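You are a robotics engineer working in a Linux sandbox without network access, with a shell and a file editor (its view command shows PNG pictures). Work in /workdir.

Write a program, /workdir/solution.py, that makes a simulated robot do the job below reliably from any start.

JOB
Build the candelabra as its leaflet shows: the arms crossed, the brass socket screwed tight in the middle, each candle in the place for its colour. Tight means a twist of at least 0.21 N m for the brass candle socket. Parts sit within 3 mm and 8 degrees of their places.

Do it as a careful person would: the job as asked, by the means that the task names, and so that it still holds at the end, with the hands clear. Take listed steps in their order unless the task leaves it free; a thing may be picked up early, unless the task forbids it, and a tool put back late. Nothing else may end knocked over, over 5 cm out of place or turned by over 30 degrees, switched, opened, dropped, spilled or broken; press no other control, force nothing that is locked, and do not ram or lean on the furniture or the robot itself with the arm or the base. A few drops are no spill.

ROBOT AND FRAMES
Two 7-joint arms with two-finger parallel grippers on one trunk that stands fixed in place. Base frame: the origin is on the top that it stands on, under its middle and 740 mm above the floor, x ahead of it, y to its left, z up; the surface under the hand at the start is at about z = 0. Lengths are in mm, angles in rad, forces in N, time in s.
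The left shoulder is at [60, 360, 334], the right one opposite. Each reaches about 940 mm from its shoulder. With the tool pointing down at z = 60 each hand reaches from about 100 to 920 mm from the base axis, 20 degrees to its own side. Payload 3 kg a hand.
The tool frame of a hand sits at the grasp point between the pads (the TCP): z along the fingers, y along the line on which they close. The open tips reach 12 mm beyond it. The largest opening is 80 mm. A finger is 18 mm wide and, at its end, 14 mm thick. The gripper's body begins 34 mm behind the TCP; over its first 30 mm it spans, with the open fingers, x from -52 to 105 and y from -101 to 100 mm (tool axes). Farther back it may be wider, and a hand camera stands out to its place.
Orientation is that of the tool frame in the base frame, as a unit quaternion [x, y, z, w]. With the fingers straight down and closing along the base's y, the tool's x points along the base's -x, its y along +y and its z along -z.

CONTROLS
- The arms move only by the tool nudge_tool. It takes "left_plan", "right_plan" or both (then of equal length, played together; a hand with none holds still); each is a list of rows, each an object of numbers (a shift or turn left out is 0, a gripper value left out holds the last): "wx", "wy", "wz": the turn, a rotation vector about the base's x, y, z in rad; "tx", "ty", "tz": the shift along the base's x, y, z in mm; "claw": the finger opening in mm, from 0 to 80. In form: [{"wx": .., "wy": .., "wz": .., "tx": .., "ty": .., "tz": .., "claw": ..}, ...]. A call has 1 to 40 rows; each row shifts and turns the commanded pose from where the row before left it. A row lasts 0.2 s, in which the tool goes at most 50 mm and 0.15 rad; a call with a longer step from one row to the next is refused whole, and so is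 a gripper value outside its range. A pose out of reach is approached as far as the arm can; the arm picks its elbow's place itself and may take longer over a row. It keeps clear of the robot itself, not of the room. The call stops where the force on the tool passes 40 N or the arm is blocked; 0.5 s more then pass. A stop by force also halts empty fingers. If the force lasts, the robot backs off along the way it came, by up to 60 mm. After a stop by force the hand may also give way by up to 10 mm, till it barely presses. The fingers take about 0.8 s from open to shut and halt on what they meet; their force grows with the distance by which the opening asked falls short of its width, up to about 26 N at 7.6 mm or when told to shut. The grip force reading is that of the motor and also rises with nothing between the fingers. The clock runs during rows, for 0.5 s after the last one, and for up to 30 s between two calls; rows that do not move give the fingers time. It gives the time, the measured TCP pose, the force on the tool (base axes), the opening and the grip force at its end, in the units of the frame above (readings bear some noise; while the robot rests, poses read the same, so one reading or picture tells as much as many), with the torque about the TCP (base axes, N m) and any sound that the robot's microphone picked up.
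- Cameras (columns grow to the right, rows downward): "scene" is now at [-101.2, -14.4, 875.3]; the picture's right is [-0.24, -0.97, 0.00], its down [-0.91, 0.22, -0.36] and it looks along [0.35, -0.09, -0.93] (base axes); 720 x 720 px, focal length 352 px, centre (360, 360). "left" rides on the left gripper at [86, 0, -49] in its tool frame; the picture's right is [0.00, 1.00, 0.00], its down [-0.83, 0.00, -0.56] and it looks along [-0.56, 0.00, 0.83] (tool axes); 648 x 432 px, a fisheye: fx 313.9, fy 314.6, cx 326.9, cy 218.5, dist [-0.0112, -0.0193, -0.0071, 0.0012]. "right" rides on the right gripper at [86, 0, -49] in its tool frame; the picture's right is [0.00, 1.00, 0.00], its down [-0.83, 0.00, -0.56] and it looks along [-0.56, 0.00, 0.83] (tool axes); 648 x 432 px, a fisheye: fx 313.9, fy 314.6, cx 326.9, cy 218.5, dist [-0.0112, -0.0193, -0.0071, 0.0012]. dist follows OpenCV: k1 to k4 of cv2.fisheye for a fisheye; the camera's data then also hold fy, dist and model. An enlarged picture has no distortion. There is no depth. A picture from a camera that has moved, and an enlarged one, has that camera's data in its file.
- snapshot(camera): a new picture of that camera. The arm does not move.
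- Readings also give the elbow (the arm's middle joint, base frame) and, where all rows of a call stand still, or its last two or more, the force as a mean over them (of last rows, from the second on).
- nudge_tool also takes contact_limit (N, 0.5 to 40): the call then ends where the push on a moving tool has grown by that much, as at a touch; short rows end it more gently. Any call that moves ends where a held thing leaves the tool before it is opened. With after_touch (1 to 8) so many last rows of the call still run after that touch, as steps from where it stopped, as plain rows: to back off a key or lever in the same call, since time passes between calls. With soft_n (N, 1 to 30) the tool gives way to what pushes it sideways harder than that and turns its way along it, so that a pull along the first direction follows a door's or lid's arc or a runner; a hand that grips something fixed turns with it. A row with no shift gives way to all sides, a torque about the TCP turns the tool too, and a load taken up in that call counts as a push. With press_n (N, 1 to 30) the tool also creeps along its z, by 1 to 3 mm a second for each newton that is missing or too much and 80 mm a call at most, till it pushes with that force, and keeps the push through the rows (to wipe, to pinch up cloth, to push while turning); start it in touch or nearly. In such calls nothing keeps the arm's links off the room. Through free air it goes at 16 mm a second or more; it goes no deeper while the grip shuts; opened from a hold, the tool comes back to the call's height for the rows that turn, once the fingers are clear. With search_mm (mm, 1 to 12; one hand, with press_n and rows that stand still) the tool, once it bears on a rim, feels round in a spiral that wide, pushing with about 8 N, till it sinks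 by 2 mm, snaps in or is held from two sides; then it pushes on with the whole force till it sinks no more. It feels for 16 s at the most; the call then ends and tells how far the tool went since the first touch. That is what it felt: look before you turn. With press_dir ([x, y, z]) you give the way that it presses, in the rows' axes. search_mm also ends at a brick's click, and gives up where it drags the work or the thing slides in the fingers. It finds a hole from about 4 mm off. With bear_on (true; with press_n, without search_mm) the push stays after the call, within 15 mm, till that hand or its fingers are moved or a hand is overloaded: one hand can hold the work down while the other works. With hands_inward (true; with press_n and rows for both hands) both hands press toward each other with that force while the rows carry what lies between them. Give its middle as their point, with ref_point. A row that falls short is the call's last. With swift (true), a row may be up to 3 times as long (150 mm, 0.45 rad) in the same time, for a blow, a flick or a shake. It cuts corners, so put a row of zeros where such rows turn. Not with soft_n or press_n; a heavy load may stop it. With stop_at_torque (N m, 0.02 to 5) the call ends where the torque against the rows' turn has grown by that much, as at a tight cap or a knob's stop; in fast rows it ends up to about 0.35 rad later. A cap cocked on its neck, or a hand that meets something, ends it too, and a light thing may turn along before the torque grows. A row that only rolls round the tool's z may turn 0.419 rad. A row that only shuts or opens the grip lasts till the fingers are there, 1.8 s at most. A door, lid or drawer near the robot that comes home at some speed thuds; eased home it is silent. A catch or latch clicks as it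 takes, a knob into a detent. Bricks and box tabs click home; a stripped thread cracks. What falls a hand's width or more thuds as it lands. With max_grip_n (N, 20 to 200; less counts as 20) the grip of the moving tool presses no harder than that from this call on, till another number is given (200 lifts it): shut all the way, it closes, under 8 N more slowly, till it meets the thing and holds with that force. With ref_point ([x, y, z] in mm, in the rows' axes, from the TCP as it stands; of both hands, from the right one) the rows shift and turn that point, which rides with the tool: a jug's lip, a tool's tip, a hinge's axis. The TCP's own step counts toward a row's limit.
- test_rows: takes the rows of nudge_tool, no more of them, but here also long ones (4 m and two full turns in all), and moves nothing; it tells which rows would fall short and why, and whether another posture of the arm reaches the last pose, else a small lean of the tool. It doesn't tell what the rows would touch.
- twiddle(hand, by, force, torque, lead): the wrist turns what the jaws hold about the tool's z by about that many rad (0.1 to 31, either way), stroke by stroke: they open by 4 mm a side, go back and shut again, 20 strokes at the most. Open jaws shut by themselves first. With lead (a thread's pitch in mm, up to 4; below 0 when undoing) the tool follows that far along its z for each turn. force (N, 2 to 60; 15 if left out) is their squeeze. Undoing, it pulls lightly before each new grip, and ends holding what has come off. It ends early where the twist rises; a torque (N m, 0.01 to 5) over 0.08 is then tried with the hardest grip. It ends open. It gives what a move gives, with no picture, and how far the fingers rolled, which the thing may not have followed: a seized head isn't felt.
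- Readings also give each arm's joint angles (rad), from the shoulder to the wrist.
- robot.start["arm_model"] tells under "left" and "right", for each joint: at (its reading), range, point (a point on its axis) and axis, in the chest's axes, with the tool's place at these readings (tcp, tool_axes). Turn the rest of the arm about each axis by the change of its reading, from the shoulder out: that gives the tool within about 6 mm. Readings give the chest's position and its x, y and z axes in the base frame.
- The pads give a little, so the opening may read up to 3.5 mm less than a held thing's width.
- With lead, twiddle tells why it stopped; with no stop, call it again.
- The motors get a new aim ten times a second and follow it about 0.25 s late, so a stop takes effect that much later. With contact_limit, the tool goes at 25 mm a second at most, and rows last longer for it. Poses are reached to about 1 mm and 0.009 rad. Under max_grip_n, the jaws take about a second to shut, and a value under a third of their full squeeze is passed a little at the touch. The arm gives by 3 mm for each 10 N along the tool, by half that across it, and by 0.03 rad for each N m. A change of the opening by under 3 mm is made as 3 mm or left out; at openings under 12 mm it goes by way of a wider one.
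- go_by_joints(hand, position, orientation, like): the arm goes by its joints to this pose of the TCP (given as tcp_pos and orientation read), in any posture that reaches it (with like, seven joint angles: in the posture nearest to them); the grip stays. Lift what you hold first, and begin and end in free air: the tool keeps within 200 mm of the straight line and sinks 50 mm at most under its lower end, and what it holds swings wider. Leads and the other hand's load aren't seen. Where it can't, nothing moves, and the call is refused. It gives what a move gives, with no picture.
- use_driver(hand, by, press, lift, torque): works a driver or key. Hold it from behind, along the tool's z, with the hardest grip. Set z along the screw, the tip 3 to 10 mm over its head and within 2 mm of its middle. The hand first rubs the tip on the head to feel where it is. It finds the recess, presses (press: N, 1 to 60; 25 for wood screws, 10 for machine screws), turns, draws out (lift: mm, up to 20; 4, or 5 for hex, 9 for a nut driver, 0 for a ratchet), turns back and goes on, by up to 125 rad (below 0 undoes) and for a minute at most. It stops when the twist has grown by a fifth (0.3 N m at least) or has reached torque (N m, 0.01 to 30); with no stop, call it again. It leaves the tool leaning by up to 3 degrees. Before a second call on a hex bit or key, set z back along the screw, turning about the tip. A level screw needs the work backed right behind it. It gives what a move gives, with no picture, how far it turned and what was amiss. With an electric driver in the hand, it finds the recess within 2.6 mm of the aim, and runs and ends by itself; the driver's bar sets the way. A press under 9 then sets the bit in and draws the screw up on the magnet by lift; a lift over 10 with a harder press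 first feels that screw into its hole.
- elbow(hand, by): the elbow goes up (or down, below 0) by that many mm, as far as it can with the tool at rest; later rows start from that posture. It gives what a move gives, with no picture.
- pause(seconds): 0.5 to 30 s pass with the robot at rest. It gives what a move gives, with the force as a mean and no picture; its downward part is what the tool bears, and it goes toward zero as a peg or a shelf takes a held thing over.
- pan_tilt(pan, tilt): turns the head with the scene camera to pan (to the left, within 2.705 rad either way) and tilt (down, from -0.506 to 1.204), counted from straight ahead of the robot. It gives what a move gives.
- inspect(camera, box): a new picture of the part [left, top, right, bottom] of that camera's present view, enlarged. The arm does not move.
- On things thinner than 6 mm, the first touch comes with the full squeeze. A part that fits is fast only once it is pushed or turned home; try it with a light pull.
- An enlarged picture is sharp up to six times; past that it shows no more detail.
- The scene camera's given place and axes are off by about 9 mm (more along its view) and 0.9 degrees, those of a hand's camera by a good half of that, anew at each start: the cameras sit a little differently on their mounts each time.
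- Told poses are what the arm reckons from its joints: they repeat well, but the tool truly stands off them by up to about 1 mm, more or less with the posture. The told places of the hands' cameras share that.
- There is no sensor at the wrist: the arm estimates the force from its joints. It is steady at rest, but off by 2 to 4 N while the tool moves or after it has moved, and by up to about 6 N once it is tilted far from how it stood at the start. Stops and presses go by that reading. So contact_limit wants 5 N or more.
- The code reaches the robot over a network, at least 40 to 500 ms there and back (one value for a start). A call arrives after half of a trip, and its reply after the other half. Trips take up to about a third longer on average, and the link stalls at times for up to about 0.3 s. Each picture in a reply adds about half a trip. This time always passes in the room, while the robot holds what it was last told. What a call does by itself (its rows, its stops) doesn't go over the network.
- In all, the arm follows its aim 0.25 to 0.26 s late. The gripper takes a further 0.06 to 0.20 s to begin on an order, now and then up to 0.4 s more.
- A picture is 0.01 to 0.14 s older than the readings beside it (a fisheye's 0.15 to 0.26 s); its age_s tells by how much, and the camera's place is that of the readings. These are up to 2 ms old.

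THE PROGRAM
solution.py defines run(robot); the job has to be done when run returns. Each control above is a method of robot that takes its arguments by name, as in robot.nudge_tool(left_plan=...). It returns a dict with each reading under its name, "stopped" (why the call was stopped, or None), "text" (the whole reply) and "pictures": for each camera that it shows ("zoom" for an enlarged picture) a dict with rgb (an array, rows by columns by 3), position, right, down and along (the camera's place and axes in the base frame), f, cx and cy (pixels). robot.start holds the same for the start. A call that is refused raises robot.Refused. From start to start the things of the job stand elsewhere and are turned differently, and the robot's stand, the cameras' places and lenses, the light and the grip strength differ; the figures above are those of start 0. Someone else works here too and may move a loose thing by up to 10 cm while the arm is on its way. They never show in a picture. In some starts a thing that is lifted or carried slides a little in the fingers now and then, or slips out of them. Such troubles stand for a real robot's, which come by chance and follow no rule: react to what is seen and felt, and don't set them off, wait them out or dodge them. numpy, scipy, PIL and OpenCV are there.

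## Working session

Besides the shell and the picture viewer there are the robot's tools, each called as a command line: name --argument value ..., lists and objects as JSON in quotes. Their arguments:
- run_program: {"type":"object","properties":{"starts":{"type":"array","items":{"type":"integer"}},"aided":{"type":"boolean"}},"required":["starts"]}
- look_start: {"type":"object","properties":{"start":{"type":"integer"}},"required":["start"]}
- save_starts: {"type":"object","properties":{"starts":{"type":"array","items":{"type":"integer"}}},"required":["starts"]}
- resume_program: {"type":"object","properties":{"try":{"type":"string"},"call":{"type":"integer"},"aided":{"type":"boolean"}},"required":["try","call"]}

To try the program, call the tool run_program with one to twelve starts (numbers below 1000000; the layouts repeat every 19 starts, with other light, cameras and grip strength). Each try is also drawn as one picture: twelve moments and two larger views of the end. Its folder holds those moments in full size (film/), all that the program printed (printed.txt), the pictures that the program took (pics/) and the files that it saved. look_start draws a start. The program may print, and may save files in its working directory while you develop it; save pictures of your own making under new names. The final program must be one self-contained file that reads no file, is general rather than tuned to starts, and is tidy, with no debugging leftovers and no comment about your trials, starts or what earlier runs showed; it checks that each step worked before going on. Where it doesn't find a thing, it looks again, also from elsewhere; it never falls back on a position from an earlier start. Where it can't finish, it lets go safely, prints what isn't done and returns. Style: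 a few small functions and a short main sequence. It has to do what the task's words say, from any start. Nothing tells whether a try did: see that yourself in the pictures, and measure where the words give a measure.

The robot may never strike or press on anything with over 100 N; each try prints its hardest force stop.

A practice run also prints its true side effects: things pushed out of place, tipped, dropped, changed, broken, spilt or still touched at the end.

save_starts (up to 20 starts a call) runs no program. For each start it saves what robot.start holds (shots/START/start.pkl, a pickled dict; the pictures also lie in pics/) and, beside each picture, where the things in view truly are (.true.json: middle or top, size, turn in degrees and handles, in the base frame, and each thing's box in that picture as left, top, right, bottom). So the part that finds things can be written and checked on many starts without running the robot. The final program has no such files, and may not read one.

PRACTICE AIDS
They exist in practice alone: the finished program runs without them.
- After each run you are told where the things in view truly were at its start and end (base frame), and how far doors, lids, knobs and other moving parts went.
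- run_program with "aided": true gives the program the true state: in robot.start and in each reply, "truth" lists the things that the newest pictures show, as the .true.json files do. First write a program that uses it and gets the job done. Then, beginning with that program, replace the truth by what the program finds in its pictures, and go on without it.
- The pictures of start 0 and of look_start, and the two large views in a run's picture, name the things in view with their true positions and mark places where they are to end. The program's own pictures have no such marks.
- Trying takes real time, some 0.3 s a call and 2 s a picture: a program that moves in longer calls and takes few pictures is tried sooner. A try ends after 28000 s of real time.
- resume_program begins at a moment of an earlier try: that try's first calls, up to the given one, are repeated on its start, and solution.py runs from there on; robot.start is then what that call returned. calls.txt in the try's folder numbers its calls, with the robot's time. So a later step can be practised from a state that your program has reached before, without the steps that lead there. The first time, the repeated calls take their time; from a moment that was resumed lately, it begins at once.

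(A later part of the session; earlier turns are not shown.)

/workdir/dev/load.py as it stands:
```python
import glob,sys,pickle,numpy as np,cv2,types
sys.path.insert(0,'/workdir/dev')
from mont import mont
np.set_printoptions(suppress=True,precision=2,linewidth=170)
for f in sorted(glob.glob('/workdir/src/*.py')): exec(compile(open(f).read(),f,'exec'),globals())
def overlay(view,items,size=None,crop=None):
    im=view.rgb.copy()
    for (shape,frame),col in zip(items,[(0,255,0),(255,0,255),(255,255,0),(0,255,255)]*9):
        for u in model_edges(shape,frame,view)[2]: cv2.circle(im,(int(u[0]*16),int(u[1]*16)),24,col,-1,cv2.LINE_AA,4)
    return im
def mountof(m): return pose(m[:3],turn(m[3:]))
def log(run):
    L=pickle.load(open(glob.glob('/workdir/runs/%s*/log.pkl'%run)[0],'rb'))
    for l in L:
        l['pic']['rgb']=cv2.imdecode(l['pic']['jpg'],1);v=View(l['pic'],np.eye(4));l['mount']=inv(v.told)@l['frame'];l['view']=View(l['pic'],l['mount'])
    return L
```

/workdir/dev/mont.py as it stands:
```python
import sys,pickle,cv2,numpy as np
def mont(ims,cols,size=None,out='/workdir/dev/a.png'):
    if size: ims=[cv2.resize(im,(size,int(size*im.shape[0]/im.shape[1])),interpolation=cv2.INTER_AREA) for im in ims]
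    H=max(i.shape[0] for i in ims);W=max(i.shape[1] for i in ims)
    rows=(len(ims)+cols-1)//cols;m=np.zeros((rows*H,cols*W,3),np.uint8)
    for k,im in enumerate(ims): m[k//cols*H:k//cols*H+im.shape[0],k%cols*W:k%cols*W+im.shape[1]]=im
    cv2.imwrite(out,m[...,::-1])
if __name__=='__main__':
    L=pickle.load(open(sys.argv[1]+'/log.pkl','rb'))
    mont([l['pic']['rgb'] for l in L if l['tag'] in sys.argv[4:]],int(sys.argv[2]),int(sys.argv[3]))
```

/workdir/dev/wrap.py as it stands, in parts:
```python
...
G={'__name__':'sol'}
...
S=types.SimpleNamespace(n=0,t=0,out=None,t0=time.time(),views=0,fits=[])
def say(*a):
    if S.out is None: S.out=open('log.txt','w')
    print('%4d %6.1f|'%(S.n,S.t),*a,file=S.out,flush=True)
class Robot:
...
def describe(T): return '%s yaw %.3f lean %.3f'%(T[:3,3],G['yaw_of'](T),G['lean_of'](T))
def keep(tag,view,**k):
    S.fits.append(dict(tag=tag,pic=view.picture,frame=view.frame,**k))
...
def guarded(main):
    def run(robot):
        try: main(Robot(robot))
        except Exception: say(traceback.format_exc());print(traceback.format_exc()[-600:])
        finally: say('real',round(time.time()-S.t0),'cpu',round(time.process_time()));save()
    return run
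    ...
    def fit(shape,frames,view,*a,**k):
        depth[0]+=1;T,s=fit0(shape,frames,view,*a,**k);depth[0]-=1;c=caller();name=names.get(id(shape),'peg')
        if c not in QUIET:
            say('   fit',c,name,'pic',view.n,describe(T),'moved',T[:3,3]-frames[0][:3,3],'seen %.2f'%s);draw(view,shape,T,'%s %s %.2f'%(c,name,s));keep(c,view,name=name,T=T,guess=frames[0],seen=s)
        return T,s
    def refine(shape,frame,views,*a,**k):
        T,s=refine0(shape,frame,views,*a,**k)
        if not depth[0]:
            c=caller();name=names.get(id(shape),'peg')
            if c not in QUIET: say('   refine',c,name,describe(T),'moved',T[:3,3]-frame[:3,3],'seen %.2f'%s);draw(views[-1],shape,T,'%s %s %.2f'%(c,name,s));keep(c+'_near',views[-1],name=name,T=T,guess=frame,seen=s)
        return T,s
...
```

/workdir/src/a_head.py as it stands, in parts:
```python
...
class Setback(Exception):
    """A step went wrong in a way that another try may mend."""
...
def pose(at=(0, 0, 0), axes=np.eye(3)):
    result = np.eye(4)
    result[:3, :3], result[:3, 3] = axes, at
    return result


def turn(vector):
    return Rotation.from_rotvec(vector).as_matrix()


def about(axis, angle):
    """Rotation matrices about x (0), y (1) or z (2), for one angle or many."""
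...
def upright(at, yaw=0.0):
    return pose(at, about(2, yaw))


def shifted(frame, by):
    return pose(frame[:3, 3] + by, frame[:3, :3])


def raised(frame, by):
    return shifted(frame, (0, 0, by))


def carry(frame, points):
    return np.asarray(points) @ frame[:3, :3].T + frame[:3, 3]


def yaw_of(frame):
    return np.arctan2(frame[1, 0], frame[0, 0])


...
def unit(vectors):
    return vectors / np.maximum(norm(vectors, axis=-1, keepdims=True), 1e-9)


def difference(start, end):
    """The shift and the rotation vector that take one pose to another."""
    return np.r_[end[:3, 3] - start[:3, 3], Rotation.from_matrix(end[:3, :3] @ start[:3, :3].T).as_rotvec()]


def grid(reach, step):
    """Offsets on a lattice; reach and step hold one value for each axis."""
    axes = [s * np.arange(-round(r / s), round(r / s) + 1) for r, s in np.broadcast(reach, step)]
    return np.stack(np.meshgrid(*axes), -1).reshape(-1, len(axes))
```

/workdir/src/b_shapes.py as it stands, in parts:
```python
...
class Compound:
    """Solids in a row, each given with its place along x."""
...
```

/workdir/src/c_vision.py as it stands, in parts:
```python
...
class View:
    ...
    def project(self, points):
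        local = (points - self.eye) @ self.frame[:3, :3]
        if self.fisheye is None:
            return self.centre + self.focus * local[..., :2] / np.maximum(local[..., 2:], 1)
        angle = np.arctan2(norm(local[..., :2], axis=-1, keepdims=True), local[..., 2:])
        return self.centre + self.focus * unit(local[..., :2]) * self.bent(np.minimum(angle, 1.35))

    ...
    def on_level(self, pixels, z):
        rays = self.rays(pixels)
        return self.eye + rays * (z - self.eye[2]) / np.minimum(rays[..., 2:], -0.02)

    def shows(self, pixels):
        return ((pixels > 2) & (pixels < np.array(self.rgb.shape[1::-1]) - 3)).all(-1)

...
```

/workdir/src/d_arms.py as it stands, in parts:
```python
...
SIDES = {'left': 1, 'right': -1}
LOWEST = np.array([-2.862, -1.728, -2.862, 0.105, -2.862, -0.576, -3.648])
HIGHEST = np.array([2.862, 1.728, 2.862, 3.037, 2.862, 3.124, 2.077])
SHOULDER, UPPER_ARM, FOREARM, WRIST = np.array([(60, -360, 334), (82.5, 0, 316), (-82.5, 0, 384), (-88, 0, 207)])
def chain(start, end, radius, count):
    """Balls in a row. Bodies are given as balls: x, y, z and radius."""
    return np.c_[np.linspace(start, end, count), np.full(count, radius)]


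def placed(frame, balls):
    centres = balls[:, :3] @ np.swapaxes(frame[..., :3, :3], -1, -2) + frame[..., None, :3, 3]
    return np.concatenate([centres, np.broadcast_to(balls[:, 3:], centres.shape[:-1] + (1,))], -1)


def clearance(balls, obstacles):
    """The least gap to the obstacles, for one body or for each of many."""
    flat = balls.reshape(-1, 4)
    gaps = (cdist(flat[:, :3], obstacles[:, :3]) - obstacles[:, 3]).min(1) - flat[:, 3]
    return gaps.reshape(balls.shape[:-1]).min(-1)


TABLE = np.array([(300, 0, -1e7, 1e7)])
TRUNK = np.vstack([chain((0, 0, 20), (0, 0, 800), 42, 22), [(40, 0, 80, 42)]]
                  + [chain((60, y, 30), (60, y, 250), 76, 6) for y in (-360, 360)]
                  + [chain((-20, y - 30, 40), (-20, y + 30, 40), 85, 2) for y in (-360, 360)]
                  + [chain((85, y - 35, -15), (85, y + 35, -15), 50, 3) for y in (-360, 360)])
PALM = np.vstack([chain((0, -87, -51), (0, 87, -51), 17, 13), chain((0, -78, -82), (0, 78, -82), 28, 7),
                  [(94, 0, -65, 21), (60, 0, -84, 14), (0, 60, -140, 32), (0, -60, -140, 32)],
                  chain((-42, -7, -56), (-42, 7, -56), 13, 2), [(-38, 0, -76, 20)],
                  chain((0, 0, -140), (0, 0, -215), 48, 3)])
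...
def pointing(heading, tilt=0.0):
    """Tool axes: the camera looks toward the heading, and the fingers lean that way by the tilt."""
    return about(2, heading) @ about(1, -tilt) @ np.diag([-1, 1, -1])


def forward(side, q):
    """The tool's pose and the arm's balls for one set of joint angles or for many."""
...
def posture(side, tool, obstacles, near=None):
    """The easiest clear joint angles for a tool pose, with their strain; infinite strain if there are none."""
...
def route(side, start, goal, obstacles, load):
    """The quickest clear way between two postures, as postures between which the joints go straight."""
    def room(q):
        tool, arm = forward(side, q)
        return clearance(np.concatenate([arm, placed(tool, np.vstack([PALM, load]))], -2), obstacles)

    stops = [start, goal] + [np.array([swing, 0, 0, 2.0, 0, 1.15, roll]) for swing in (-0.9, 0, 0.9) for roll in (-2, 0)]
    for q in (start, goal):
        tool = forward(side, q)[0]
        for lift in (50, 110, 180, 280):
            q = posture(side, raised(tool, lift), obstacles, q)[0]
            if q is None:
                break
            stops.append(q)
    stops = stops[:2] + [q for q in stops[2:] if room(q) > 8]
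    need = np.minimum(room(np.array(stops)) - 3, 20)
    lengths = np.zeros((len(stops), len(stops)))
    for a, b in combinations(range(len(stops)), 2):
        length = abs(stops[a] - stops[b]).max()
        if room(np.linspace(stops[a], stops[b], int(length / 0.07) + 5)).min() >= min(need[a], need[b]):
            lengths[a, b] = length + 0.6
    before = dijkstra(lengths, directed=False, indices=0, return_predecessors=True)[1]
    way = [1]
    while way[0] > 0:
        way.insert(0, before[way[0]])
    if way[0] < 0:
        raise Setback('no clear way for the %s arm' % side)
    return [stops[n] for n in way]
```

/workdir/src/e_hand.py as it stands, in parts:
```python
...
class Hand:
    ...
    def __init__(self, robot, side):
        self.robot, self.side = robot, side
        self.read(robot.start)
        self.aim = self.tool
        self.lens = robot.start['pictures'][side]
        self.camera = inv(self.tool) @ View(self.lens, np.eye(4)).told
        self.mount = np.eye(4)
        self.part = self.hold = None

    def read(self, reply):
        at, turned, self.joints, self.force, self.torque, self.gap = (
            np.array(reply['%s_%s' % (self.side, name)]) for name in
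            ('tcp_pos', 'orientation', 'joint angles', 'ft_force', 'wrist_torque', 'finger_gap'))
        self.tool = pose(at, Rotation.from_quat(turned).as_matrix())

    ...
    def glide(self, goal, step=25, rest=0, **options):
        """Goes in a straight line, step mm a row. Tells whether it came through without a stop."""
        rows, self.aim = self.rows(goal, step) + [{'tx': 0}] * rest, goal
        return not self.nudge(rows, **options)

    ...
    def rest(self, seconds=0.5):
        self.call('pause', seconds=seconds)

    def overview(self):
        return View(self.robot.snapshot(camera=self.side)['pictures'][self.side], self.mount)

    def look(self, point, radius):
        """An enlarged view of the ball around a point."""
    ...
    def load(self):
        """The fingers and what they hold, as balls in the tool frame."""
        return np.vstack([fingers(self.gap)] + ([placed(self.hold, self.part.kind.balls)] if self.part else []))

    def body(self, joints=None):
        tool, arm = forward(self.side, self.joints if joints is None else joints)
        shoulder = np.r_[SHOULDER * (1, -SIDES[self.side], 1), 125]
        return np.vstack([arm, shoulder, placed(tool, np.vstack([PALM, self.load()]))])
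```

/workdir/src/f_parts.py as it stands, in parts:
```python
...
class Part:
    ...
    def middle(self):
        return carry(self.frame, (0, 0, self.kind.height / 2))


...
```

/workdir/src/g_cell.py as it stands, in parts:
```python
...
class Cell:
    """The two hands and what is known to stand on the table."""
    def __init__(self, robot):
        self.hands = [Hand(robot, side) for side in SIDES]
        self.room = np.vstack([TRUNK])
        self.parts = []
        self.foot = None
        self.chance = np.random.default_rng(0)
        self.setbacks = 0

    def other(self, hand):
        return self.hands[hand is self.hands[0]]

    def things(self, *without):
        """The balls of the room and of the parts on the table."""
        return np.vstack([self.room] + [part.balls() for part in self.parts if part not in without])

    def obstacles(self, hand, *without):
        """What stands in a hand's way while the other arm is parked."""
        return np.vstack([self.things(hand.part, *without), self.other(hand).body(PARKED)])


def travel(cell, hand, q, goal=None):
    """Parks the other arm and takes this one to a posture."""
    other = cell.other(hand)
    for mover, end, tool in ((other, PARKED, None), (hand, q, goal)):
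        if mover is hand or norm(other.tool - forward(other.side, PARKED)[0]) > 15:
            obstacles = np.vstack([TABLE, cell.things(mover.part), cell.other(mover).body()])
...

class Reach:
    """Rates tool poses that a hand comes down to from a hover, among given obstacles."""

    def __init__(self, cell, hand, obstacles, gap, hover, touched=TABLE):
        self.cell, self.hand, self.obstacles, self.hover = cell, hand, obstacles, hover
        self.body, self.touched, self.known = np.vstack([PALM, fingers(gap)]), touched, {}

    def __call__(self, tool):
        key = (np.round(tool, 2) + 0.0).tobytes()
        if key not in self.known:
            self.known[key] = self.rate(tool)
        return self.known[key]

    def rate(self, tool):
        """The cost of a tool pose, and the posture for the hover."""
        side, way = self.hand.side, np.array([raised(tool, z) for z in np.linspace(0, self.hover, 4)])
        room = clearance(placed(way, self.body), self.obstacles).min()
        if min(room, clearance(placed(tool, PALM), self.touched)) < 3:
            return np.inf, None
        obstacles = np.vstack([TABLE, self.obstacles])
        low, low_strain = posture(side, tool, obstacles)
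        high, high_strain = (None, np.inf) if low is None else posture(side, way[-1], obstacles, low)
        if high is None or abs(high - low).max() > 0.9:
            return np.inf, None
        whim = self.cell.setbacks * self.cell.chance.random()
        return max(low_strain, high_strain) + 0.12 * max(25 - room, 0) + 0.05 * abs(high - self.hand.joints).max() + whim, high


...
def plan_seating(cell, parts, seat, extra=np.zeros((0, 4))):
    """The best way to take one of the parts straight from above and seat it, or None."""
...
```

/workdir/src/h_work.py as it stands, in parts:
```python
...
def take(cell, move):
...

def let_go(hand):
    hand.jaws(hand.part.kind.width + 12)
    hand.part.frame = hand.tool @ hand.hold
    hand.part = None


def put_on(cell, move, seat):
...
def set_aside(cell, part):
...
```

```bash
cd /workdir; python - <<'E'
import re
p='src/d_arms.py';s=open(p).read()
a=s.index("    stops = stops[:2] + [q for q in stops[2:] if room(q) > 8]")
s=s[:a]+'''    chance = np.random.default_rng(0)
    detours = np.clip(chance.choice(stops, 60) + chance.normal(0, 0.4, (60, 7)), LOWEST + 0.2, HIGHEST - 0.2)
    stops = stops[:2] + [q for q in stops[2:] if room(q) > 8]
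    usual, stops = len(stops), np.vstack([stops, detours[room(detours) > 25]])
    need = np.minimum(room(stops) - 3, 20)
    toll = np.where(np.arange(len(stops)) < usual, 0.3, 1.5)
    lengths = cdist(stops, stops, 'chebyshev') + toll + toll[:, None]
    while True:
        before, way = dijkstra(lengths, indices=0, return_predecessors=True)[1], [1]
        while way[0] > 0:
            way.insert(0, before[way[0]])
        if way[0] < 0:
            raise Setback('no clear way for the %s arm' % side)
        for a, b in zip(way, way[1:]):
            if room(np.linspace(stops[a], stops[b], int(lengths[a, b] / 0.07))).min() < min(need[a], need[b]):
                lengths[a, b] = lengths[b, a] = 0
                break
        else:
            return stops[way]
'''
open(p,'w').write(s)
p='src/g_cell.py';s=open(p).read()
s=s.replace('''class Reach:''','''def visit(cell, hand, tool):
    """Takes a hand to a pose in free air, if it can get there."""
    obstacles = np.vstack([TABLE, cell.obstacles(hand)])
    q = posture(hand.side, tool, obstacles, hand.joints)[0]
    if q is None or clearance(placed(tool, np.vstack([PALM, hand.load()])), obstacles) < 15:
        return False
    travel(cell, hand, q, tool)
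    hand.rest()
    return True


class Reach:''')
open(p,'w').write(s)
p='src/e_hand.py';s=open(p).read()
s=s.replace('''    def body(self, joints=None):
        tool, arm = forward(self.side, self.joints if joints is None else joints)
        shoulder = np.r_[SHOULDER * (1, -SIDES[self.side], 1), 125]
        return np.vstack([arm, shoulder, placed(tool, np.vstack([PALM, self.load()]))])''','''    def body(self, joints=None):
        tool, arm = forward(self.side, self.joints if joints is None else joints)
        return np.vstack([arm, np.r_[self.shoulder, 125], placed(tool, np.vstack([PALM, self.load()]))])

    def heading_to(self, point):
        return np.arctan2(*(point - self.shoulder)[1::-1])''').replace('''        self.read(robot.start)
''','''        self.shoulder = SHOULDER * (1, -SIDES[side], 1)
        self.read(robot.start)
''')
open(p,'w').write(s)
open('src/i_survey.py','w').write('''# ---------------------------------------------------------------- finding the things

def best_mount(hand, foot, sights):
    """The camera's mount and the foot's place that agree best with the sightings of the foot."""
    marks = np.array([(0, 0, 8), (0, 0, 130)])

    def misfit(x):
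        errors = [x[:3] / 6, x[3:6] / 0.01, (x[6:] - foot[:2, 3]) / 20]
        for told, sighted in sights:
            seen = carry(sighted, marks)
            miss = carry(inv(told @ pose(x[:3], turn(x[3:6]))), marks + (*x[6:], 0)) - seen
            errors.append((miss - 0.8 * unit(seen) * (miss * unit(seen)).sum(1, keepdims=True)).ravel() / 0.25)
        return np.concatenate(errors)

    x = least_squares(misfit, np.r_[difference(np.eye(4), hand.mount), foot[:2, 3]], loss='soft_l1', x_scale='jac').x
    return pose(x[:3], turn(x[3:6])), upright((*x[6:], 0), yaw_of(foot))


def calibrate(cell, hand):
    """Looks at the foot from several sides to learn how the camera sits on the hand."""
    foot, sights, shape = cell.foot, [], Compound((BASE, 0), (THREAD, 0))
    stands = [(0, 290, 0), (1.3, 180, 0), (1.2, 225, 70), (-1.2, 225, -50), (-1.3, 180, 0), (0, 180, 0),
              (0.7, 300, 0), (-0.7, 300, 0), (0.6, 190, 0), (-0.6, 190, 0), (2, 200, 0), (-2, 200, 0)]
    for off, height, ahead in stands:
        axes = pointing(hand.heading_to(foot.middle()) + off)
        if len(sights) < 6 and visit(cell, hand, pose(foot.frame[:3, 3] + (0, 0, height) - ahead * axes[:, 0], axes)):
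            view, slack = hand.look(foot.middle(), 100), (9, 9, 9, 0.015, 0.015, 0)
            found, _ = fit(shape, [raised(foot.frame, z) for z in (0, -7, 7)], view, grid((28, 28, 0), 1.4), slack, blur_mm=0.9)
            found, seen = refine(shape, found, [view], slack)
            if seen > 0.35:
                sights.append((view.told, inv(view.frame) @ found))
                hand.mount, foot.frame = best_mount(hand, foot.frame, sights)
    if len(sights) < 4:
        raise Setback('too few sights of the foot')
''')
p='src/h_work.py';s=open(p).read()
s=s.replace('''    let_go(hand)
    hand.glide(raised(hand.aim, seat.entry - seat.drop + 30), 15, rest=1)''','''    if part.kind is BRASS_SOCKET:
        return
    let_go(hand)
    hand.glide(raised(hand.aim, seat.entry - seat.drop + 30), 15, rest=1)''')
open(p,'w').write(s)
p='dev/wrap.py';s=open(p).read()
s+='''
def checkpoint(cell,tag=''):
    os.makedirs('ck',exist_ok=True);names={v:k for k,v in G.items() if isinstance(v,G['Kind'])}
    st=dict(n=S.n,tag=tag,room=cell.room,foot=cell.parts.index(cell.foot),parts=[(names[p.kind],p.frame,p.seated) for p in cell.parts],
      hands=[dict(mount=h.mount,aim=h.aim,lens=h.lens,camera=h.camera,hold=h.hold,part=None if h.part is None else cell.parts.index(h.part)) for h in cell.hands])
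    for h in st['hands']: h['lens']={**h['lens'],'rgb':np.broadcast_to(np.uint8(0),(432,648,3))[:,:,:0].copy()}
    pickle.dump(st,open('ck/%d.pkl'%S.n,'wb'));say('CHECKPOINT',S.n,tag)
def restore(robot,run,n):
    st=pickle.load(open(glob.glob('/workdir/runs/%s*/ck/%d.pkl'%(run,n))[0],'rb'));S.n=st['n']
    start=dict(robot.start)
    if 'left_tcp_pos' not in start: start=robot.r.pause(seconds=.5);S.n+=1
    robot.start={**start,'pictures':{s:h['lens'] for s,h in zip(('left','right'),st['hands'])}}
    cell=G['Cell'](robot);cell.room=st['room'];cell.parts=[G['Part'](G[k],f,s) for k,f,s in st['parts']];cell.foot=cell.parts[st['foot']]
    for h,d in zip(cell.hands,st['hands']):
        h.__dict__.update(d);h.part=None if d['part'] is None else cell.parts[d['part']]
    return cell
'''
open(p,'w').write(s)
E
cat > solution.py <<'E'
import sys; sys.path.insert(0,'/workdir/dev')
import wrap; from wrap import say,keep,draw,describe,checkpoint,restore
globals().update({k:v for k,v in wrap.G.items() if not k.startswith('__')})
def main(robot):
    cell=Cell(robot);L,R=cell.hands;r=np.radians
    cell.room=np.vstack([TRUNK,chain((440,50,5),(464,245,5),30,9),chain((560,-200,60),(560,-560,60),50,8),chain((620,-200,200),(620,-560,200),70,8),[(1e7+690,0,0,1e7)]])
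    P=lambda k,x,y,a=0,z=0:Part(k,upright((x,y,z),r(a)))
    cell.foot=P(FOOT,365,-228,-72)
    cell.parts=[cell.foot,P(LONG_BEAD,294,277),P(ROUND_BEAD,251,-154),P(LONG_ARM,254,0,-6),P(SHORT_ARM,567,180,-128),P(COLLAR,514,-45),P(PAN,179,-148),P(PAN,177,-228),P(PAN,204,-335),P(PAN,285,-600),P(PAN,86,-488),P(SILVER_SOCKET,576,-143),P(SILVER_SOCKET,429,-392),P(SILVER_SOCKET,331,-403),P(SILVER_SOCKET,220,-441),
      P(ORANGE,440,58,0,5),P(CREAM,446,104,0,5),P(RED,452,149,0,5),P(ORANGE,458,195,0,5),P(CREAM,464,240,0,5)]
    a=np.arctan2(11,38.8);cell.parts.append(Part(BRASS_SOCKET,pose((349.2,338.5,13),about(2,a)@about(1,np.pi/2-.07))))
    R.glide(shifted(R.aim,(-100,0,100)))
    for h in cell.hands:
        calibrate(cell,h);say('mount',difference(np.eye(4),h.mount)*[1,1,1,1e3,1e3,1e3],describe(cell.foot.frame))
    for seat in STEPS[:7]:
        checkpoint(cell,seat.kind.name)
        parts=[p for p in cell.parts if p.kind is seat.kind and not p.seated]
        if seat.kind is BRASS_SOCKET: set_aside(cell,parts[0]);checkpoint(cell,'stood up')
        move=plan_seating(cell,parts,seat)
        take(cell,move);put_on(cell,move,seat)
    checkpoint(cell,'screw')
run=wrap.guarded(main)
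E
python -c "import solution"
```

```text
(no output)
```

run_program --starts '[0]'

```text
start 0: the program ran to its end; ended at 55 s after 38 calls; force stops 0; side effects: none; picture: runs/010_start0/film.png
truly, at the start (base frame, mm): candelabra foot middle [365.0, -228.0, 67.0], turned -72.0 degrees; long wooden bead middle [294.0, 277.0, 17.0], turned -40.0 degrees; long candle arm middle [254.0, 0.0, 13.0], turned -6.0 degrees; round wooden bead middle [251.0, -154.0, 13.0], turned 72.0 degrees; short candle arm middle [567.0, 180.0, 13.0], turned -128.0 degrees; brass collar middle [514.0, -45.0, 6.0], turned -167.0 degrees; drip pan middle [179.0, -148.0, 5.0], turned 23.0 degrees; drip pan middle [204.0, -335.0, 5.0], turned 81.0 degrees; silver candle socket middle [576.0, -143.0, 20.0], turned 11.0 degrees; drip pan middle [285.0, -600.0, 5.0], turned 72.0 degrees; silver candle socket middle [429.0, -392.0, 20.0], turned -42.0 degrees; silver candle socket middle [331.0, -403.0, 20.0], turned 121.0 degrees; drip pan middle [177.0, -228.0, 5.0], turned -89.0 degrees; red dinner candle middle [452.0, 149.0, 50.0], turned -97.0 degrees; cream dinner candle middle [464.0, 240.0, 50.0], turned -97.0 degrees; cream dinner candle middle [446.0, 104.0, 50.0], turned -97.0 degrees
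truly, at the end (base frame, mm): candelabra foot middle [310.0, -295.0, 67.0], turned -70.0 degrees; long wooden bead middle [294.0, 277.0, 17.0], turned -40.0 degrees; long candle arm middle [254.0, 0.0, 13.0], turned -6.0 degrees; round wooden bead middle [251.0, -154.0, 13.0], turned 72.0 degrees; short candle arm middle [567.0, 180.0, 13.0], turned -128.0 degrees; brass collar middle [514.0, -45.0, 6.0], turned -167.0 degrees; drip pan middle [179.0, -148.0, 5.0], turned 23.0 degrees; drip pan middle [204.0, -335.0, 5.0], turned 81.0 degrees; silver candle socket middle [576.0, -143.0, 20.0], turned 11.0 degrees; silver candle socket middle [429.0, -392.0, 20.0], turned -42.0 degrees; drip pan middle [86.0, -488.0, 5.0], turned 18.0 degrees; silver candle socket middle [331.0, -403.0, 20.0], turned 121.0 degrees; drip pan middle [177.0, -228.0, 5.0], turned -89.0 degrees; silver candle socket middle [220.0, -441.0, 20.0], turned 13.0 degrees; red dinner candle middle [452.0, 149.0, 50.0], turned -97.0 degrees; cream dinner candle middle [464.0, 240.0, 50.0], turned -97.0 degrees
Traceback (most recent call last):
  File "/workdir/dev/wrap.py", line 53, in run
    try: main(Robot(robot))
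         ~~~~^^^^^^^^^^^^^^
  File "solution.py", line 14, in main
    calibrate(cell,h);say('mount',difference(np.eye(4),h.mount)*[1,1,1,1e3,1e3,1e3],describe(cell.foot.frame))
    ~~~~~~~~~^^^^^^^^
  File "/workdir/src/i_survey.py", line 34, in calibrate
    raise Setback('too few sights of the foot')
sol.Setback: too few sights of the foot
```

```bash
cd /workdir; cut -c1-230 runs/010_start0/log.txt | head -70
```

```text
   1    1.8| nudge r rows=6 by=[-100.    0.  100.    0.    0.    0.] -> [492.3, -301.6, 392.5] F [0.6, -1.5, 0.8] T [0.31, 0.14, 0.03] gap 79.9 0.1   right joints allow a turn about the tool's z of: [2.094, -4.712]
   2    4.3| go_by r position=[370.72, -794.5, 584.69] -> [370.7, -794.8, 584.6] F [0.5, -0.4, 1.0] T [0.13, 0.13, 0.08] gap 79.9 0.0 q [-0.93 -0.5  -0.02  2.35 -0.02  0.3   0.01]  
   3    7.0| go_by l position=[365.0, -228.0, 290.0] -> [366.1, -227.1, 290.4] F [0.3, -0.2, -1.2] T [-0.15, 0.06, -0.03] gap 79.9 0.0 q [ 0.98  0.39  0.13  1.66 -0.06  1.11  0.04]  
   4    8.0| pause l seconds=0.5 -> [366.0, -227.2, 290.4] F [0.5, -0.1, -1.2] T [-0.16, 0.08, -0.03] gap 79.9 0.0   
   5    8.0|    fit calibrate peg pic 5 [ 361.39 -225.25   -3.61] yaw -1.257 lean 0.002 moved [-3.61  2.75 -3.61] seen 0.56
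   5    8.0|    refine calibrate peg [ 361.38 -225.25   -3.61] yaw -1.257 lean 0.002 moved [-0.    0.    0.01] seen 0.56
   6   11.7| go_by l position=[361.69, -224.94, 180.0] -> [361.5, -225.1, 180.4] F [1.6, 1.0, -0.8] T [-0.17, 0.32, -0.16] gap 79.9 0.0 q [ 0.98  0.5   0.13  1.77 -0.08  0.87  1.35]  
   7   12.7| pause l seconds=0.5 -> [361.5, -225.0, 180.3] F [1.6, 0.8, -0.7] T [-0.14, 0.32, -0.15] gap 79.9 0.0   
   8   12.7|    fit calibrate peg pic 8 [ 386.68 -230.61    7.9 ] yaw -1.257 lean 0.011 moved [24.99 -5.68  7.9 ] seen 0.07
   8   12.7|    refine calibrate peg [ 387.07 -229.64   10.49] yaw -1.257 lean 0.019 moved [0.39 0.97 2.59] seen 0.07
   9   14.1| go_by l position=[431.3, -217.57, 225.0] -> [430.8, -217.7, 225.0] F [-0.5, -0.6, 0.1] T [0.08, 0.11, -0.15] gap 79.9 0.0 q [ 0.9   0.53  0.13  1.61 -0.07  1.01  1.15]  
  10   15.2| pause l seconds=0.5 -> [431.0, -217.7, 225.0] F [-0.7, -0.8, 0.2] T [0.11, 0.11, -0.12] gap 79.9 0.1   
  11   15.2|    fit calibrate peg pic 11 [ 334.43 -240.23    4.71] yaw -1.257 lean 0.005 moved [-27.26 -15.3    4.71] seen 0.05
  11   15.2|    refine calibrate peg [ 335.77 -240.21   10.84] yaw -1.257 lean 0.012 moved [1.34 0.02 6.12] seen 0.05
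  12   19.5| go_by l position=[394.8, -187.47, 225.0] -> [394.9, -187.3, 225.3] F [1.1, -0.6, -0.2] T [0.06, 0.16, -0.15] gap 79.9 0.1 q [ 0.83  0.4   0.21  1.82 -0.1   0.93 -1.21]  
  13   20.5| pause l seconds=0.5 -> [394.9, -187.3, 225.4] F [1.2, -0.6, -0.1] T [0.06, 0.18, -0.15] gap 79.9 0.0   
  14   20.5|    fit calibrate peg pic 14 [ 360.01 -224.6     0.33] yaw -1.257 lean 0.001 moved [-1.68  0.33  0.33] seen 0.12
  14   20.5|    refine calibrate peg [ 360.25 -224.14    0.55] yaw -1.257 lean 0.012 moved [0.24 0.46 0.22] seen 0.12
  15   21.9| go_by l position=[361.69, -224.94, 180.0] -> [362.1, -224.8, 180.3] F [2.9, 0.4, -0.3] T [-0.22, 0.29, -0.07] gap 79.9 0.0 q [ 0.89  0.51  0.23  1.77 -0.14  0.88 -1.21]  
  16   23.0| pause l seconds=0.5 -> [362.1, -224.6, 180.2] F [2.9, 0.5, -0.3] T [-0.24, 0.26, -0.11] gap 79.9 0.0   
  17   23.0|    fit calibrate peg pic 17 [ 349.25 -251.28    6.44] yaw -1.257 lean 0.009 moved [-12.44 -26.34   6.44] seen 0.16
  17   23.0|    refine calibrate peg [ 351.12 -251.      8.66] yaw -1.257 lean 0.024 moved [1.87 0.28 2.23] seen 0.16
  18   25.9| go_by l position=[361.69, -224.94, 180.0] -> [361.9, -224.7, 180.1] F [1.4, -0.4, -1.8] T [0.1, 0.13, -0.21] gap 79.9 0.2 q [ 0.88  0.51  0.24  1.77 -0.15  0.87  0.09]  
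  19   27.0| pause l seconds=0.5 -> [361.9, -224.7, 180.1] F [1.4, -0.4, -1.9] T [0.1, 0.11, -0.2] gap 79.9 0.0   
  20   27.0|    fit calibrate peg pic 20 [ 339.03 -214.97   -8.63] yaw -1.257 lean 0.011 moved [-22.66   9.97  -8.63] seen 0.08
  20   27.0|    refine calibrate peg [ 338.52 -215.7   -10.1 ] yaw -1.257 lean 0.017 moved [-0.51 -0.74 -1.48] seen 0.08
  21   29.0| go_by l position=[361.69, -224.94, 300.0] -> [361.8, -225.0, 300.1] F [0.8, -0.2, -0.8] T [0.0, 0.06, -0.2] gap 79.9 0.0 q [ 0.91  0.37  0.21  1.66 -0.08  1.12  0.74]  
  22   30.1| pause l seconds=0.5 -> [361.9, -225.1, 300.1] F [0.8, -0.4, -0.5] T [0.01, 0.06, -0.16] gap 79.9 0.2   
  23   30.1|    fit calibrate peg pic 23 [ 345.11 -250.48   -8.04] yaw -1.257 lean 0.001 moved [-16.58 -25.54  -8.04] seen 0.03
  23   30.1|    refine calibrate peg [ 345.12 -250.51   -8.03] yaw -1.257 lean 0.001 moved [ 0.01 -0.03  0.01] seen 0.04
  24   33.1| go_by l position=[361.69, -224.94, 300.0] -> [362.0, -225.0, 300.1] F [1.7, -0.7, 0.5] T [-0.1, 0.1, -0.03] gap 79.9 0.0 q [ 0.87  0.37  0.26  1.66 -0.1   1.12 -0.64]  
  25   34.2| pause l seconds=0.5 -> [362.0, -225.0, 300.2] F [1.5, -0.6, 0.5] T [-0.11, 0.08, -0.05] gap 79.9 0.1   
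  26   34.2|    fit calibrate peg pic 26 [ 338.03 -252.83   -0.43] yaw -1.257 lean 0.015 moved [-23.66 -27.89  -0.43] seen 0.14
  26   34.2|    refine calibrate peg [ 338.14 -253.24   -2.04] yaw -1.257 lean 0.015 moved [ 0.11 -0.41 -1.61] seen 0.15
  27   37.1| go_by l position=[361.69, -224.94, 190.0] -> [362.0, -225.2, 190.2] F [2.9, -0.6, 1.7] T [-0.05, 0.33, -0.15] gap 79.9 0.1 q [ 0.88  0.5   0.24  1.76 -0.15  0.9   0.69]  
  28   38.1| pause l seconds=0.5 -> [362.1, -225.2, 190.4] F [2.9, -0.6, 1.7] T [-0.03, 0.32, -0.13] gap 79.9 0.1   
  29   38.1|    fit calibrate peg pic 29 [ 387.16 -244.14    3.03] yaw -1.257 lean 0.007 moved [ 25.47 -19.2    3.03] seen 0.05
  29   38.1|    refine calibrate peg [ 385.27 -240.32    5.4 ] yaw -1.257 lean 0.007 moved [-1.89  3.82  2.37] seen 0.04
  30   40.9| go_by l position=[361.69, -224.94, 190.0] -> [361.7, -225.2, 190.4] F [1.2, 0.8, -1.3] T [-0.18, 0.16, -0.25] gap 79.9 0.1 q [ 0.86  0.5   0.27  1.76 -0.17  0.9  -0.5 ]  
  31   42.0| pause l seconds=0.5 -> [361.8, -225.2, 190.4] F [1.4, 0.8, -1.4] T [-0.19, 0.16, -0.25] gap 79.9 0.1   
  32   42.0|    fit calibrate peg pic 32 [ 331.13 -238.85   -9.  ] yaw -1.257 lean 0.019 moved [-30.56 -13.91  -9.  ] seen 0.13
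  32   42.0|    refine calibrate peg [ 331.57 -239.47   -9.68] yaw -1.257 lean 0.025 moved [ 0.44 -0.62 -0.68] seen 0.14
  33   46.6| go_by l position=[361.69, -224.94, 200.0] -> [361.6, -224.6, 200.0] F [1.1, 0.5, 0.9] T [-0.19, 0.13, -0.09] gap 79.9 0.1 q [ 1.02  0.47  0.09  1.76 -0.05  0.91  2.03]  
  34   47.6| pause l seconds=0.5 -> [361.4, -224.9, 200.5] F [0.8, 0.5, 1.2] T [-0.19, 0.12, -0.09] gap 79.9 0.1   
  35   47.6|    fit calibrate peg pic 35 [ 342.2  -250.04   -9.95] yaw -1.257 lean 0.001 moved [-19.48 -25.1   -9.95] seen 0.02
  35   47.6|    refine calibrate peg [ 336.59 -246.75   -8.72] yaw -1.257 lean 0.002 moved [-5.61  3.29  1.22] seen 0.03
  36   54.2| go_by l position=[361.69, -224.94, 200.0] -> [362.0, -224.7, 200.2] F [2.2, 0.5, 0.7] T [-0.13, 0.22, -0.21] gap 79.9 0.0 q [ 1.    0.47  0.1   1.76 -0.06  0.91 -1.96]  
  37   55.2| pause l seconds=0.5 -> [361.8, -224.8, 200.2] F [2.2, 0.4, 0.8] T [-0.12, 0.22, -0.22] gap 79.9 0.1   
  38   55.2|    fit calibrate peg pic 38 [ 369.06 -232.9    -7.43] yaw -1.257 lean 0.018 moved [ 7.37 -7.97 -7.43] seen 0.12
  38   55.2|    refine calibrate peg [ 368.52 -232.75   -7.88] yaw -1.257 lean 0.017 moved [-0.54  0.16 -0.45] seen 0.12
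  38   55.2| Traceback (most recent call last):
  File "/workdir/dev/wrap.py", line 53, in run
    try: main(Robot(robot))
         ~~~~^^^^^^^^^^^^^^
  File "solution.py", line 14, in main
    calibrate(cell,h);say('mount',difference(np.eye(4),h.mount)*[1,1,1,1e3,1e3,1e3],describe(cell.foot.frame))
    ~~~~~~~~~^^^^^^^^
  File "/workdir/src/i_survey.py", line 34, in calibrate
    raise Setback('too few sights of the foot')
sol.Setback: too few sights of the foot

  38   55.2| real 45 cpu 5
```

```bash
cd /workdir; cat >> src/i_survey.py <<'E'


def vantage(hand, target, off, tilt=-0.35, distance=460):
    """The tool pose from which the camera looks at a point of the table."""
    camera = pose(axes=pointing(hand.heading_to(target) + off, tilt)) @ hand.camera
    return shifted(camera, target - distance * camera[:3, 2] - camera[:3, 3]) @ inv(hand.camera)


def bare_table(view):
    """Marks the pixels that have the tint of the table top."""
    rgb = cv2.GaussianBlur(view.rgb.astype(np.float32), (0, 0), 0.8)
    tint = rgb / (rgb.sum(2, keepdims=True) + 10)
    pixels = view.project(np.insert(grid((160, 400), 10) + (300, 0), 2, 0, 1))
    x, y = pixels[view.shows(pixels)].astype(int).T
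    return norm(tint - np.median(tint[y, x], 0), axis=2) < 0.075


def hull(pixels):
    return cv2.convexHull(pixels.astype(np.float32))[:, 0]


def blobs(view, mask):
    """Outlines of the patches of a mask that may be things on the table."""
    mask = cv2.morphologyEx(mask.astype(np.uint8), cv2.MORPH_CLOSE, np.ones((5, 5)))
    count, labels = cv2.connectedComponents(mask)
    for label in range(1, count):
        pixels = np.argwhere(labels == label)[:, ::-1]
        points = view.on_level(hull(pixels), 15)
        (x, y, _), size = points.mean(0), cdist(points, points).max()
        if len(pixels) > 40 and view.shows(pixels).all() and 14 < size < 380 and -80 < x < 700 and abs(y) < 720:
            yield hull(pixels)
E
cat > solution.py <<'E'
import sys; sys.path.insert(0,'/workdir/dev')
import wrap; from wrap import say,keep,draw,describe,checkpoint,restore
globals().update({k:v for k,v in wrap.G.items() if not k.startswith('__')})
def main(robot):
    cell=Cell(robot);L,R=cell.hands
    cell.room=np.vstack([TRUNK,chain((560,-760,150),(560,100,150),150,16),[(1e7+600,0,0,1e7)]])
    for h in cell.hands: h.glide(pose((420,h.aim[1,3],420),h.aim[:3,:3]),40)
    for h in (R,L):
        if h is R and visit(cell,h,pose((330,-300,430),pointing(0,.25))): keep('leaflet',h.overview())
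        for k,(x,y) in enumerate([(400,200),(180,130),(330,500),(120,540),(230,330)]):
            for off in (0,1.5,-1.5,3.1,-3.1):
                if visit(cell,h,vantage(h,np.array([x,y*SIDES[h.side],0]),off)):
                    v=h.overview();keep('over',v,k=k,side=h.side);B=list(blobs(v,~bare_table(v)));say('vantage',k,off,len(B))
                    for b in B if k==0 else ():
                        pts=v.on_level(b,15);c=(pts.max(0)+pts.min(0))/2
                        keep('zoom',h.look(c,norm(pts-c,axis=1).max()+15),blob=b)
                    break
run=wrap.guarded(main)
E
python -c "import solution"
```

```text
(no output)
```

run_program --starts '[0,1,4,17]'

```text
start 0: the program ran to its end; ended at 34 s after 52 calls; force stops 0; side effects: none; picture: runs/011_start0/film.png
truly, at the start (base frame, mm): candelabra foot middle [365.0, -228.0, 67.0], turned -72.0 degrees; long wooden bead middle [294.0, 277.0, 17.0], turned -40.0 degrees; long candle arm middle [254.0, 0.0, 13.0], turned -6.0 degrees; round wooden bead middle [251.0, -154.0, 13.0], turned 72.0 degrees; short candle arm middle [567.0, 180.0, 13.0], turned -128.0 degrees; brass collar middle [514.0, -45.0, 6.0], turned -167.0 degrees; drip pan middle [179.0, -148.0, 5.0], turned 23.0 degrees; drip pan middle [204.0, -335.0, 5.0], turned 81.0 degrees; silver candle socket middle [576.0, -143.0, 20.0], turned 11.0 degrees; drip pan middle [285.0, -600.0, 5.0], turned 72.0 degrees; silver candle socket middle [429.0, -392.0, 20.0], turned -42.0 degrees; silver candle socket middle [331.0, -403.0, 20.0], turned 121.0 degrees; drip pan middle [177.0, -228.0, 5.0], turned -89.0 degrees; red dinner candle middle [452.0, 149.0, 50.0], turned -97.0 degrees; cream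 dinner candle middle [464.0, 240.0, 50.0], turned -97.0 degrees; cream dinner candle middle [446.0, 104.0, 50.0], turned -97.0 degrees
truly, at the end (base frame, mm): candelabra foot middle [365.0, -228.0, 67.0], turned -72.0 degrees; long wooden bead middle [294.0, 277.0, 17.0], turned -40.0 degrees; long candle arm middle [254.0, 0.0, 13.0], turned -6.0 degrees; round wooden bead middle [251.0, -154.0, 13.0], turned 72.0 degrees; short candle arm middle [567.0, 180.0, 13.0], turned -128.0 degrees; brass collar middle [514.0, -45.0, 6.0], turned -167.0 degrees; drip pan middle [179.0, -148.0, 5.0], turned 23.0 degrees; drip pan middle [204.0, -335.0, 5.0], turned 81.0 degrees; silver candle socket middle [576.0, -143.0, 20.0], turned 11.0 degrees; silver candle socket middle [429.0, -392.0, 20.0], turned -42.0 degrees; silver candle socket middle [331.0, -403.0, 20.0], turned 121.0 degrees; drip pan middle [177.0, -228.0, 5.0], turned -89.0 degrees; red dinner candle middle [452.0, 149.0, 50.0], turned -97.0 degrees; cream dinner candle middle [464.0, 240.0, 50.0], turned -97.0 degrees; cream dinner candle middle [446.0, 104.0, 50.0], turned -97.0 degrees; orange dinner candle middle [458.0, 195.0, 50.0], turned -97.0 degrees

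start 1: the program ran to its end; ended at 34 s after 56 calls; force stops 0; side effects: none; picture: runs/011_start1/film.png
truly, at the start (base frame, mm): candelabra foot middle [407.0, 101.0, 67.0], turned 93.0 degrees; long wooden bead middle [133.0, 183.0, 17.0], turned -16.0 degrees; long candle arm middle [179.0, 511.0, 13.0], turned 127.0 degrees; round wooden bead middle [354.0, 332.0, 13.0], turned -71.0 degrees; short candle arm middle [302.0, 474.0, 13.0], turned 95.0 degrees; brass collar middle [278.0, 296.0, 6.0], turned -131.0 degrees; drip pan middle [278.0, 65.0, 5.0], turned -89.0 degrees; drip pan middle [385.0, -33.0, 5.0], turned -79.0 degrees; silver candle socket middle [245.0, 241.0, 20.0], turned -89.0 degrees; drip pan middle [77.0, 74.0, 5.0], turned -98.0 degrees; silver candle socket middle [340.0, -98.0, 20.0], turned 57.0 degrees; drip pan middle [171.0, 60.0, 5.0], turned 158.0 degrees; silver candle socket middle [145.0, -118.0, 20.0], turned -47.0 degrees; drip pan middle [285.0, -172.0, 5.0], turned -156.0 degrees; silver candle socket middle [267.0, -255.0, 20.0], turned -140.0 degrees; red dinner candle middle [420.0, 511.0, 50.0], turned -93.0 degrees
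truly, at the end (base frame, mm): candelabra foot middle [407.0, 101.0, 67.0], turned 93.0 degrees; long wooden bead middle [133.0, 183.0, 17.0], turned -16.0 degrees; long candle arm middle [179.0, 511.0, 13.0], turned 127.0 degrees; round wooden bead middle [354.0, 332.0, 13.0], turned -71.0 degrees; short candle arm middle [302.0, 474.0, 13.0], turned 95.0 degrees; brass collar middle [278.0, 296.0, 6.0], turned -131.0 degrees; drip pan middle [278.0, 65.0, 5.0], turned -89.0 degrees; drip pan middle [385.0, -33.0, 5.0], turned -79.0 degrees; silver candle socket middle [245.0, 241.0, 20.0], turned -89.0 degrees; drip pan middle [77.0, 74.0, 5.0], turned -98.0 degrees; silver candle socket middle [340.0, -98.0, 20.0], turned 57.0 degrees; drip pan middle [171.0, 60.0, 5.0], turned 158.0 degrees; silver candle socket middle [145.0, -118.0, 20.0], turned -47.0 degrees; drip pan middle [285.0, -172.0, 5.0], turned -156.0 degrees; silver candle socket middle [267.0, -255.0, 20.0], turned -140.0 degrees; red dinner candle middle [420.0, 511.0, 50.0], turned -93.0 degrees

start 4: the program ran to its end; ended at 46 s after 57 calls; force stops 0; side effects: none; picture: runs/011_start4/film.png
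truly, at the start (base frame, mm): candelabra foot middle [546.0, -77.0, 67.0], turned 93.0 degrees; long wooden bead middle [566.0, 175.0, 17.0], turned -135.0 degrees; long candle arm middle [173.0, 4.0, 13.0], turned -83.0 degrees; round wooden bead middle [200.0, -154.0, 13.0], turned -93.0 degrees; short candle arm middle [320.0, 298.0, 13.0], turned 99.0 degrees; brass collar middle [393.0, 304.0, 6.0], turned 145.0 degrees; drip pan middle [263.0, -22.0, 5.0], turned 30.0 degrees; drip pan middle [281.0, -383.0, 5.0], turned 166.0 degrees; silver candle socket middle [279.0, -118.0, 20.0], turned -169.0 degrees; silver candle socket middle [324.0, -308.0, 20.0], turned -177.0 degrees; drip pan middle [408.0, -172.0, 5.0], turned 102.0 degrees; silver candle socket middle [438.0, -377.0, 20.0], turned 24.0 degrees; drip pan middle [396.0, -444.0, 5.0], turned 119.0 degrees; silver candle socket middle [294.0, -517.0, 20.0], turned 74.0 degrees; red dinner candle middle [411.0, 82.0, 50.0], turned -108.0 degrees; cream dinner candle middle [439.0, 170.0, 50.0], turned -108.0 degrees
truly, at the end (base frame, mm): candelabra foot middle [546.0, -77.0, 67.0], turned 93.0 degrees; long wooden bead middle [566.0, 175.0, 17.0], turned -135.0 degrees; long candle arm middle [173.0, 4.0, 13.0], turned -83.0 degrees; round wooden bead middle [200.0, -154.0, 13.0], turned -93.0 degrees; short candle arm middle [320.0, 298.0, 13.0], turned 99.0 degrees; brass collar middle [393.0, 304.0, 6.0], turned 145.0 degrees; drip pan middle [263.0, -22.0, 5.0], turned 30.0 degrees; drip pan middle [281.0, -383.0, 5.0], turned 166.0 degrees; silver candle socket middle [279.0, -118.0, 20.0], turned -169.0 degrees; drip pan middle [204.0, -549.0, 5.0], turned 16.0 degrees; silver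 candle socket middle [324.0, -308.0, 20.0], turned -177.0 degrees; drip pan middle [408.0, -172.0, 5.0], turned 102.0 degrees; silver candle socket middle [438.0, -377.0, 20.0], turned 24.0 degrees; drip pan middle [396.0, -444.0, 5.0], turned 119.0 degrees; silver candle socket middle [294.0, -517.0, 20.0], turned 74.0 degrees; red dinner candle middle [411.0, 82.0, 50.0], turned -108.0 degrees

start 17: the program ran to its end; ended at 35 s after 60 calls; force stops 0; side effects: none; picture: runs/011_start17/film.png
truly, at the start (base frame, mm): candelabra foot middle [155.0, -66.0, 67.0], turned -87.0 degrees; long wooden bead middle [167.0, 247.0, 17.0], turned 114.0 degrees; long candle arm middle [66.0, 122.0, 13.0], turned -180.0 degrees; round wooden bead middle [187.0, 184.0, 13.0], turned -28.0 degrees; short candle arm middle [401.0, 417.0, 13.0], turned 158.0 degrees; brass collar middle [353.0, 19.0, 6.0], turned 89.0 degrees; drip pan middle [251.0, -374.0, 5.0], turned 27.0 degrees; drip pan middle [255.0, -456.0, 5.0], turned -87.0 degrees; silver candle socket middle [232.0, -163.0, 20.0], turned -117.0 degrees; drip pan middle [197.0, -291.0, 5.0], turned 146.0 degrees; silver candle socket middle [346.0, -265.0, 20.0], turned -62.0 degrees; drip pan middle [173.0, -207.0, 5.0], turned 177.0 degrees; silver candle socket middle [286.0, -218.0, 20.0], turned -162.0 degrees; drip pan middle [349.0, -129.0, 5.0], turned 66.0 degrees; silver candle socket middle [346.0, -375.0, 20.0], turned -115.0 degrees; red dinner candle middle [394.0, 226.0, 50.0], turned -54.0 degrees
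truly, at the end (base frame, mm): candelabra foot middle [155.0, -66.0, 67.0], turned -87.0 degrees; long wooden bead middle [167.0, 247.0, 17.0], turned 114.0 degrees; long candle arm middle [66.0, 122.0, 13.0], turned -180.0 degrees; round wooden bead middle [187.0, 184.0, 13.0], turned -28.0 degrees; short candle arm middle [401.0, 417.0, 13.0], turned 158.0 degrees; brass collar middle [353.0, 19.0, 6.0], turned 89.0 degrees; drip pan middle [251.0, -374.0, 5.0], turned 27.0 degrees; drip pan middle [255.0, -456.0, 5.0], turned -87.0 degrees; silver candle socket middle [232.0, -163.0, 20.0], turned -117.0 degrees; drip pan middle [197.0, -291.0, 5.0], turned 146.0 degrees; silver candle socket middle [346.0, -265.0, 20.0], turned -62.0 degrees; drip pan middle [173.0, -207.0, 5.0], turned 177.0 degrees; silver candle socket middle [286.0, -218.0, 20.0], turned -162.0 degrees; drip pan middle [349.0, -129.0, 5.0], turned 66.0 degrees; silver candle socket middle [346.0, -375.0, 20.0], turned -115.0 degrees; red dinner candle middle [394.0, 226.0, 50.0], turned -54.0 degrees
```

```bash
cd /workdir; grep -hE "vantage|real|STOP|REFU" runs/011_start*/log.txt | cut -c1-150 | paste -sd' ' | sed 's/  */ /g'; cd dev; cat > t6.py <<'E'
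from load import *
ims=[]
for s in (0,17):
  for l in log('011_start%d'%s):
    if l['tag']=='zoom':continue
    v=l['view'];im=v.rgb.copy()
    if l['tag']=='over':
        for b in blobs(v,~bare_table(v)): cv2.polylines(im,[b.astype(np.int32)],True,(0,255,0),1)
    ims.append(im)
mont(ims[:12],3)
E
python t6.py
```

```text
 6 8.3| vantage 0 0 15 24 12.8| vantage 1 0 13 27 17.3| vantage 2 0 16 32 24.9| vantage 0 0 14 49 29.1| vantage 1 0 12 52 33.6| vantage 2 0 5 52 33.6| real 61 cpu 2 6 8.2| vantage 0 0 17 26 13.0| vantage 1 0 16 29 17.5| vantage 2 0 6 34 25.0| vantage 0 0 16 53 29.6| vantage 1 0 16 56 34.1| vantage 2 0 14 56 34.1| real 65 cpu 2 6 7.6| vantage 0 0 20 29 12.6| vantage 1 0 21 32 17.1| vantage 2 0 11 37 24.9| vantage 0 0 17 57 30.0| vantage 1 0 15 60 34.6| vantage 2 0 7 60 34.6| real 70 cpu 3 6 9.1| vantage 0 0 20 29 18.8| vantage 1 0 15 32 23.8| vantage 2 0 15 37 32.4| vantage 0 0 14 54 40.2| vantage 1 0 9 57 45.3| vantage 2 0 10 57 45.3| real 70 cpu 2
```

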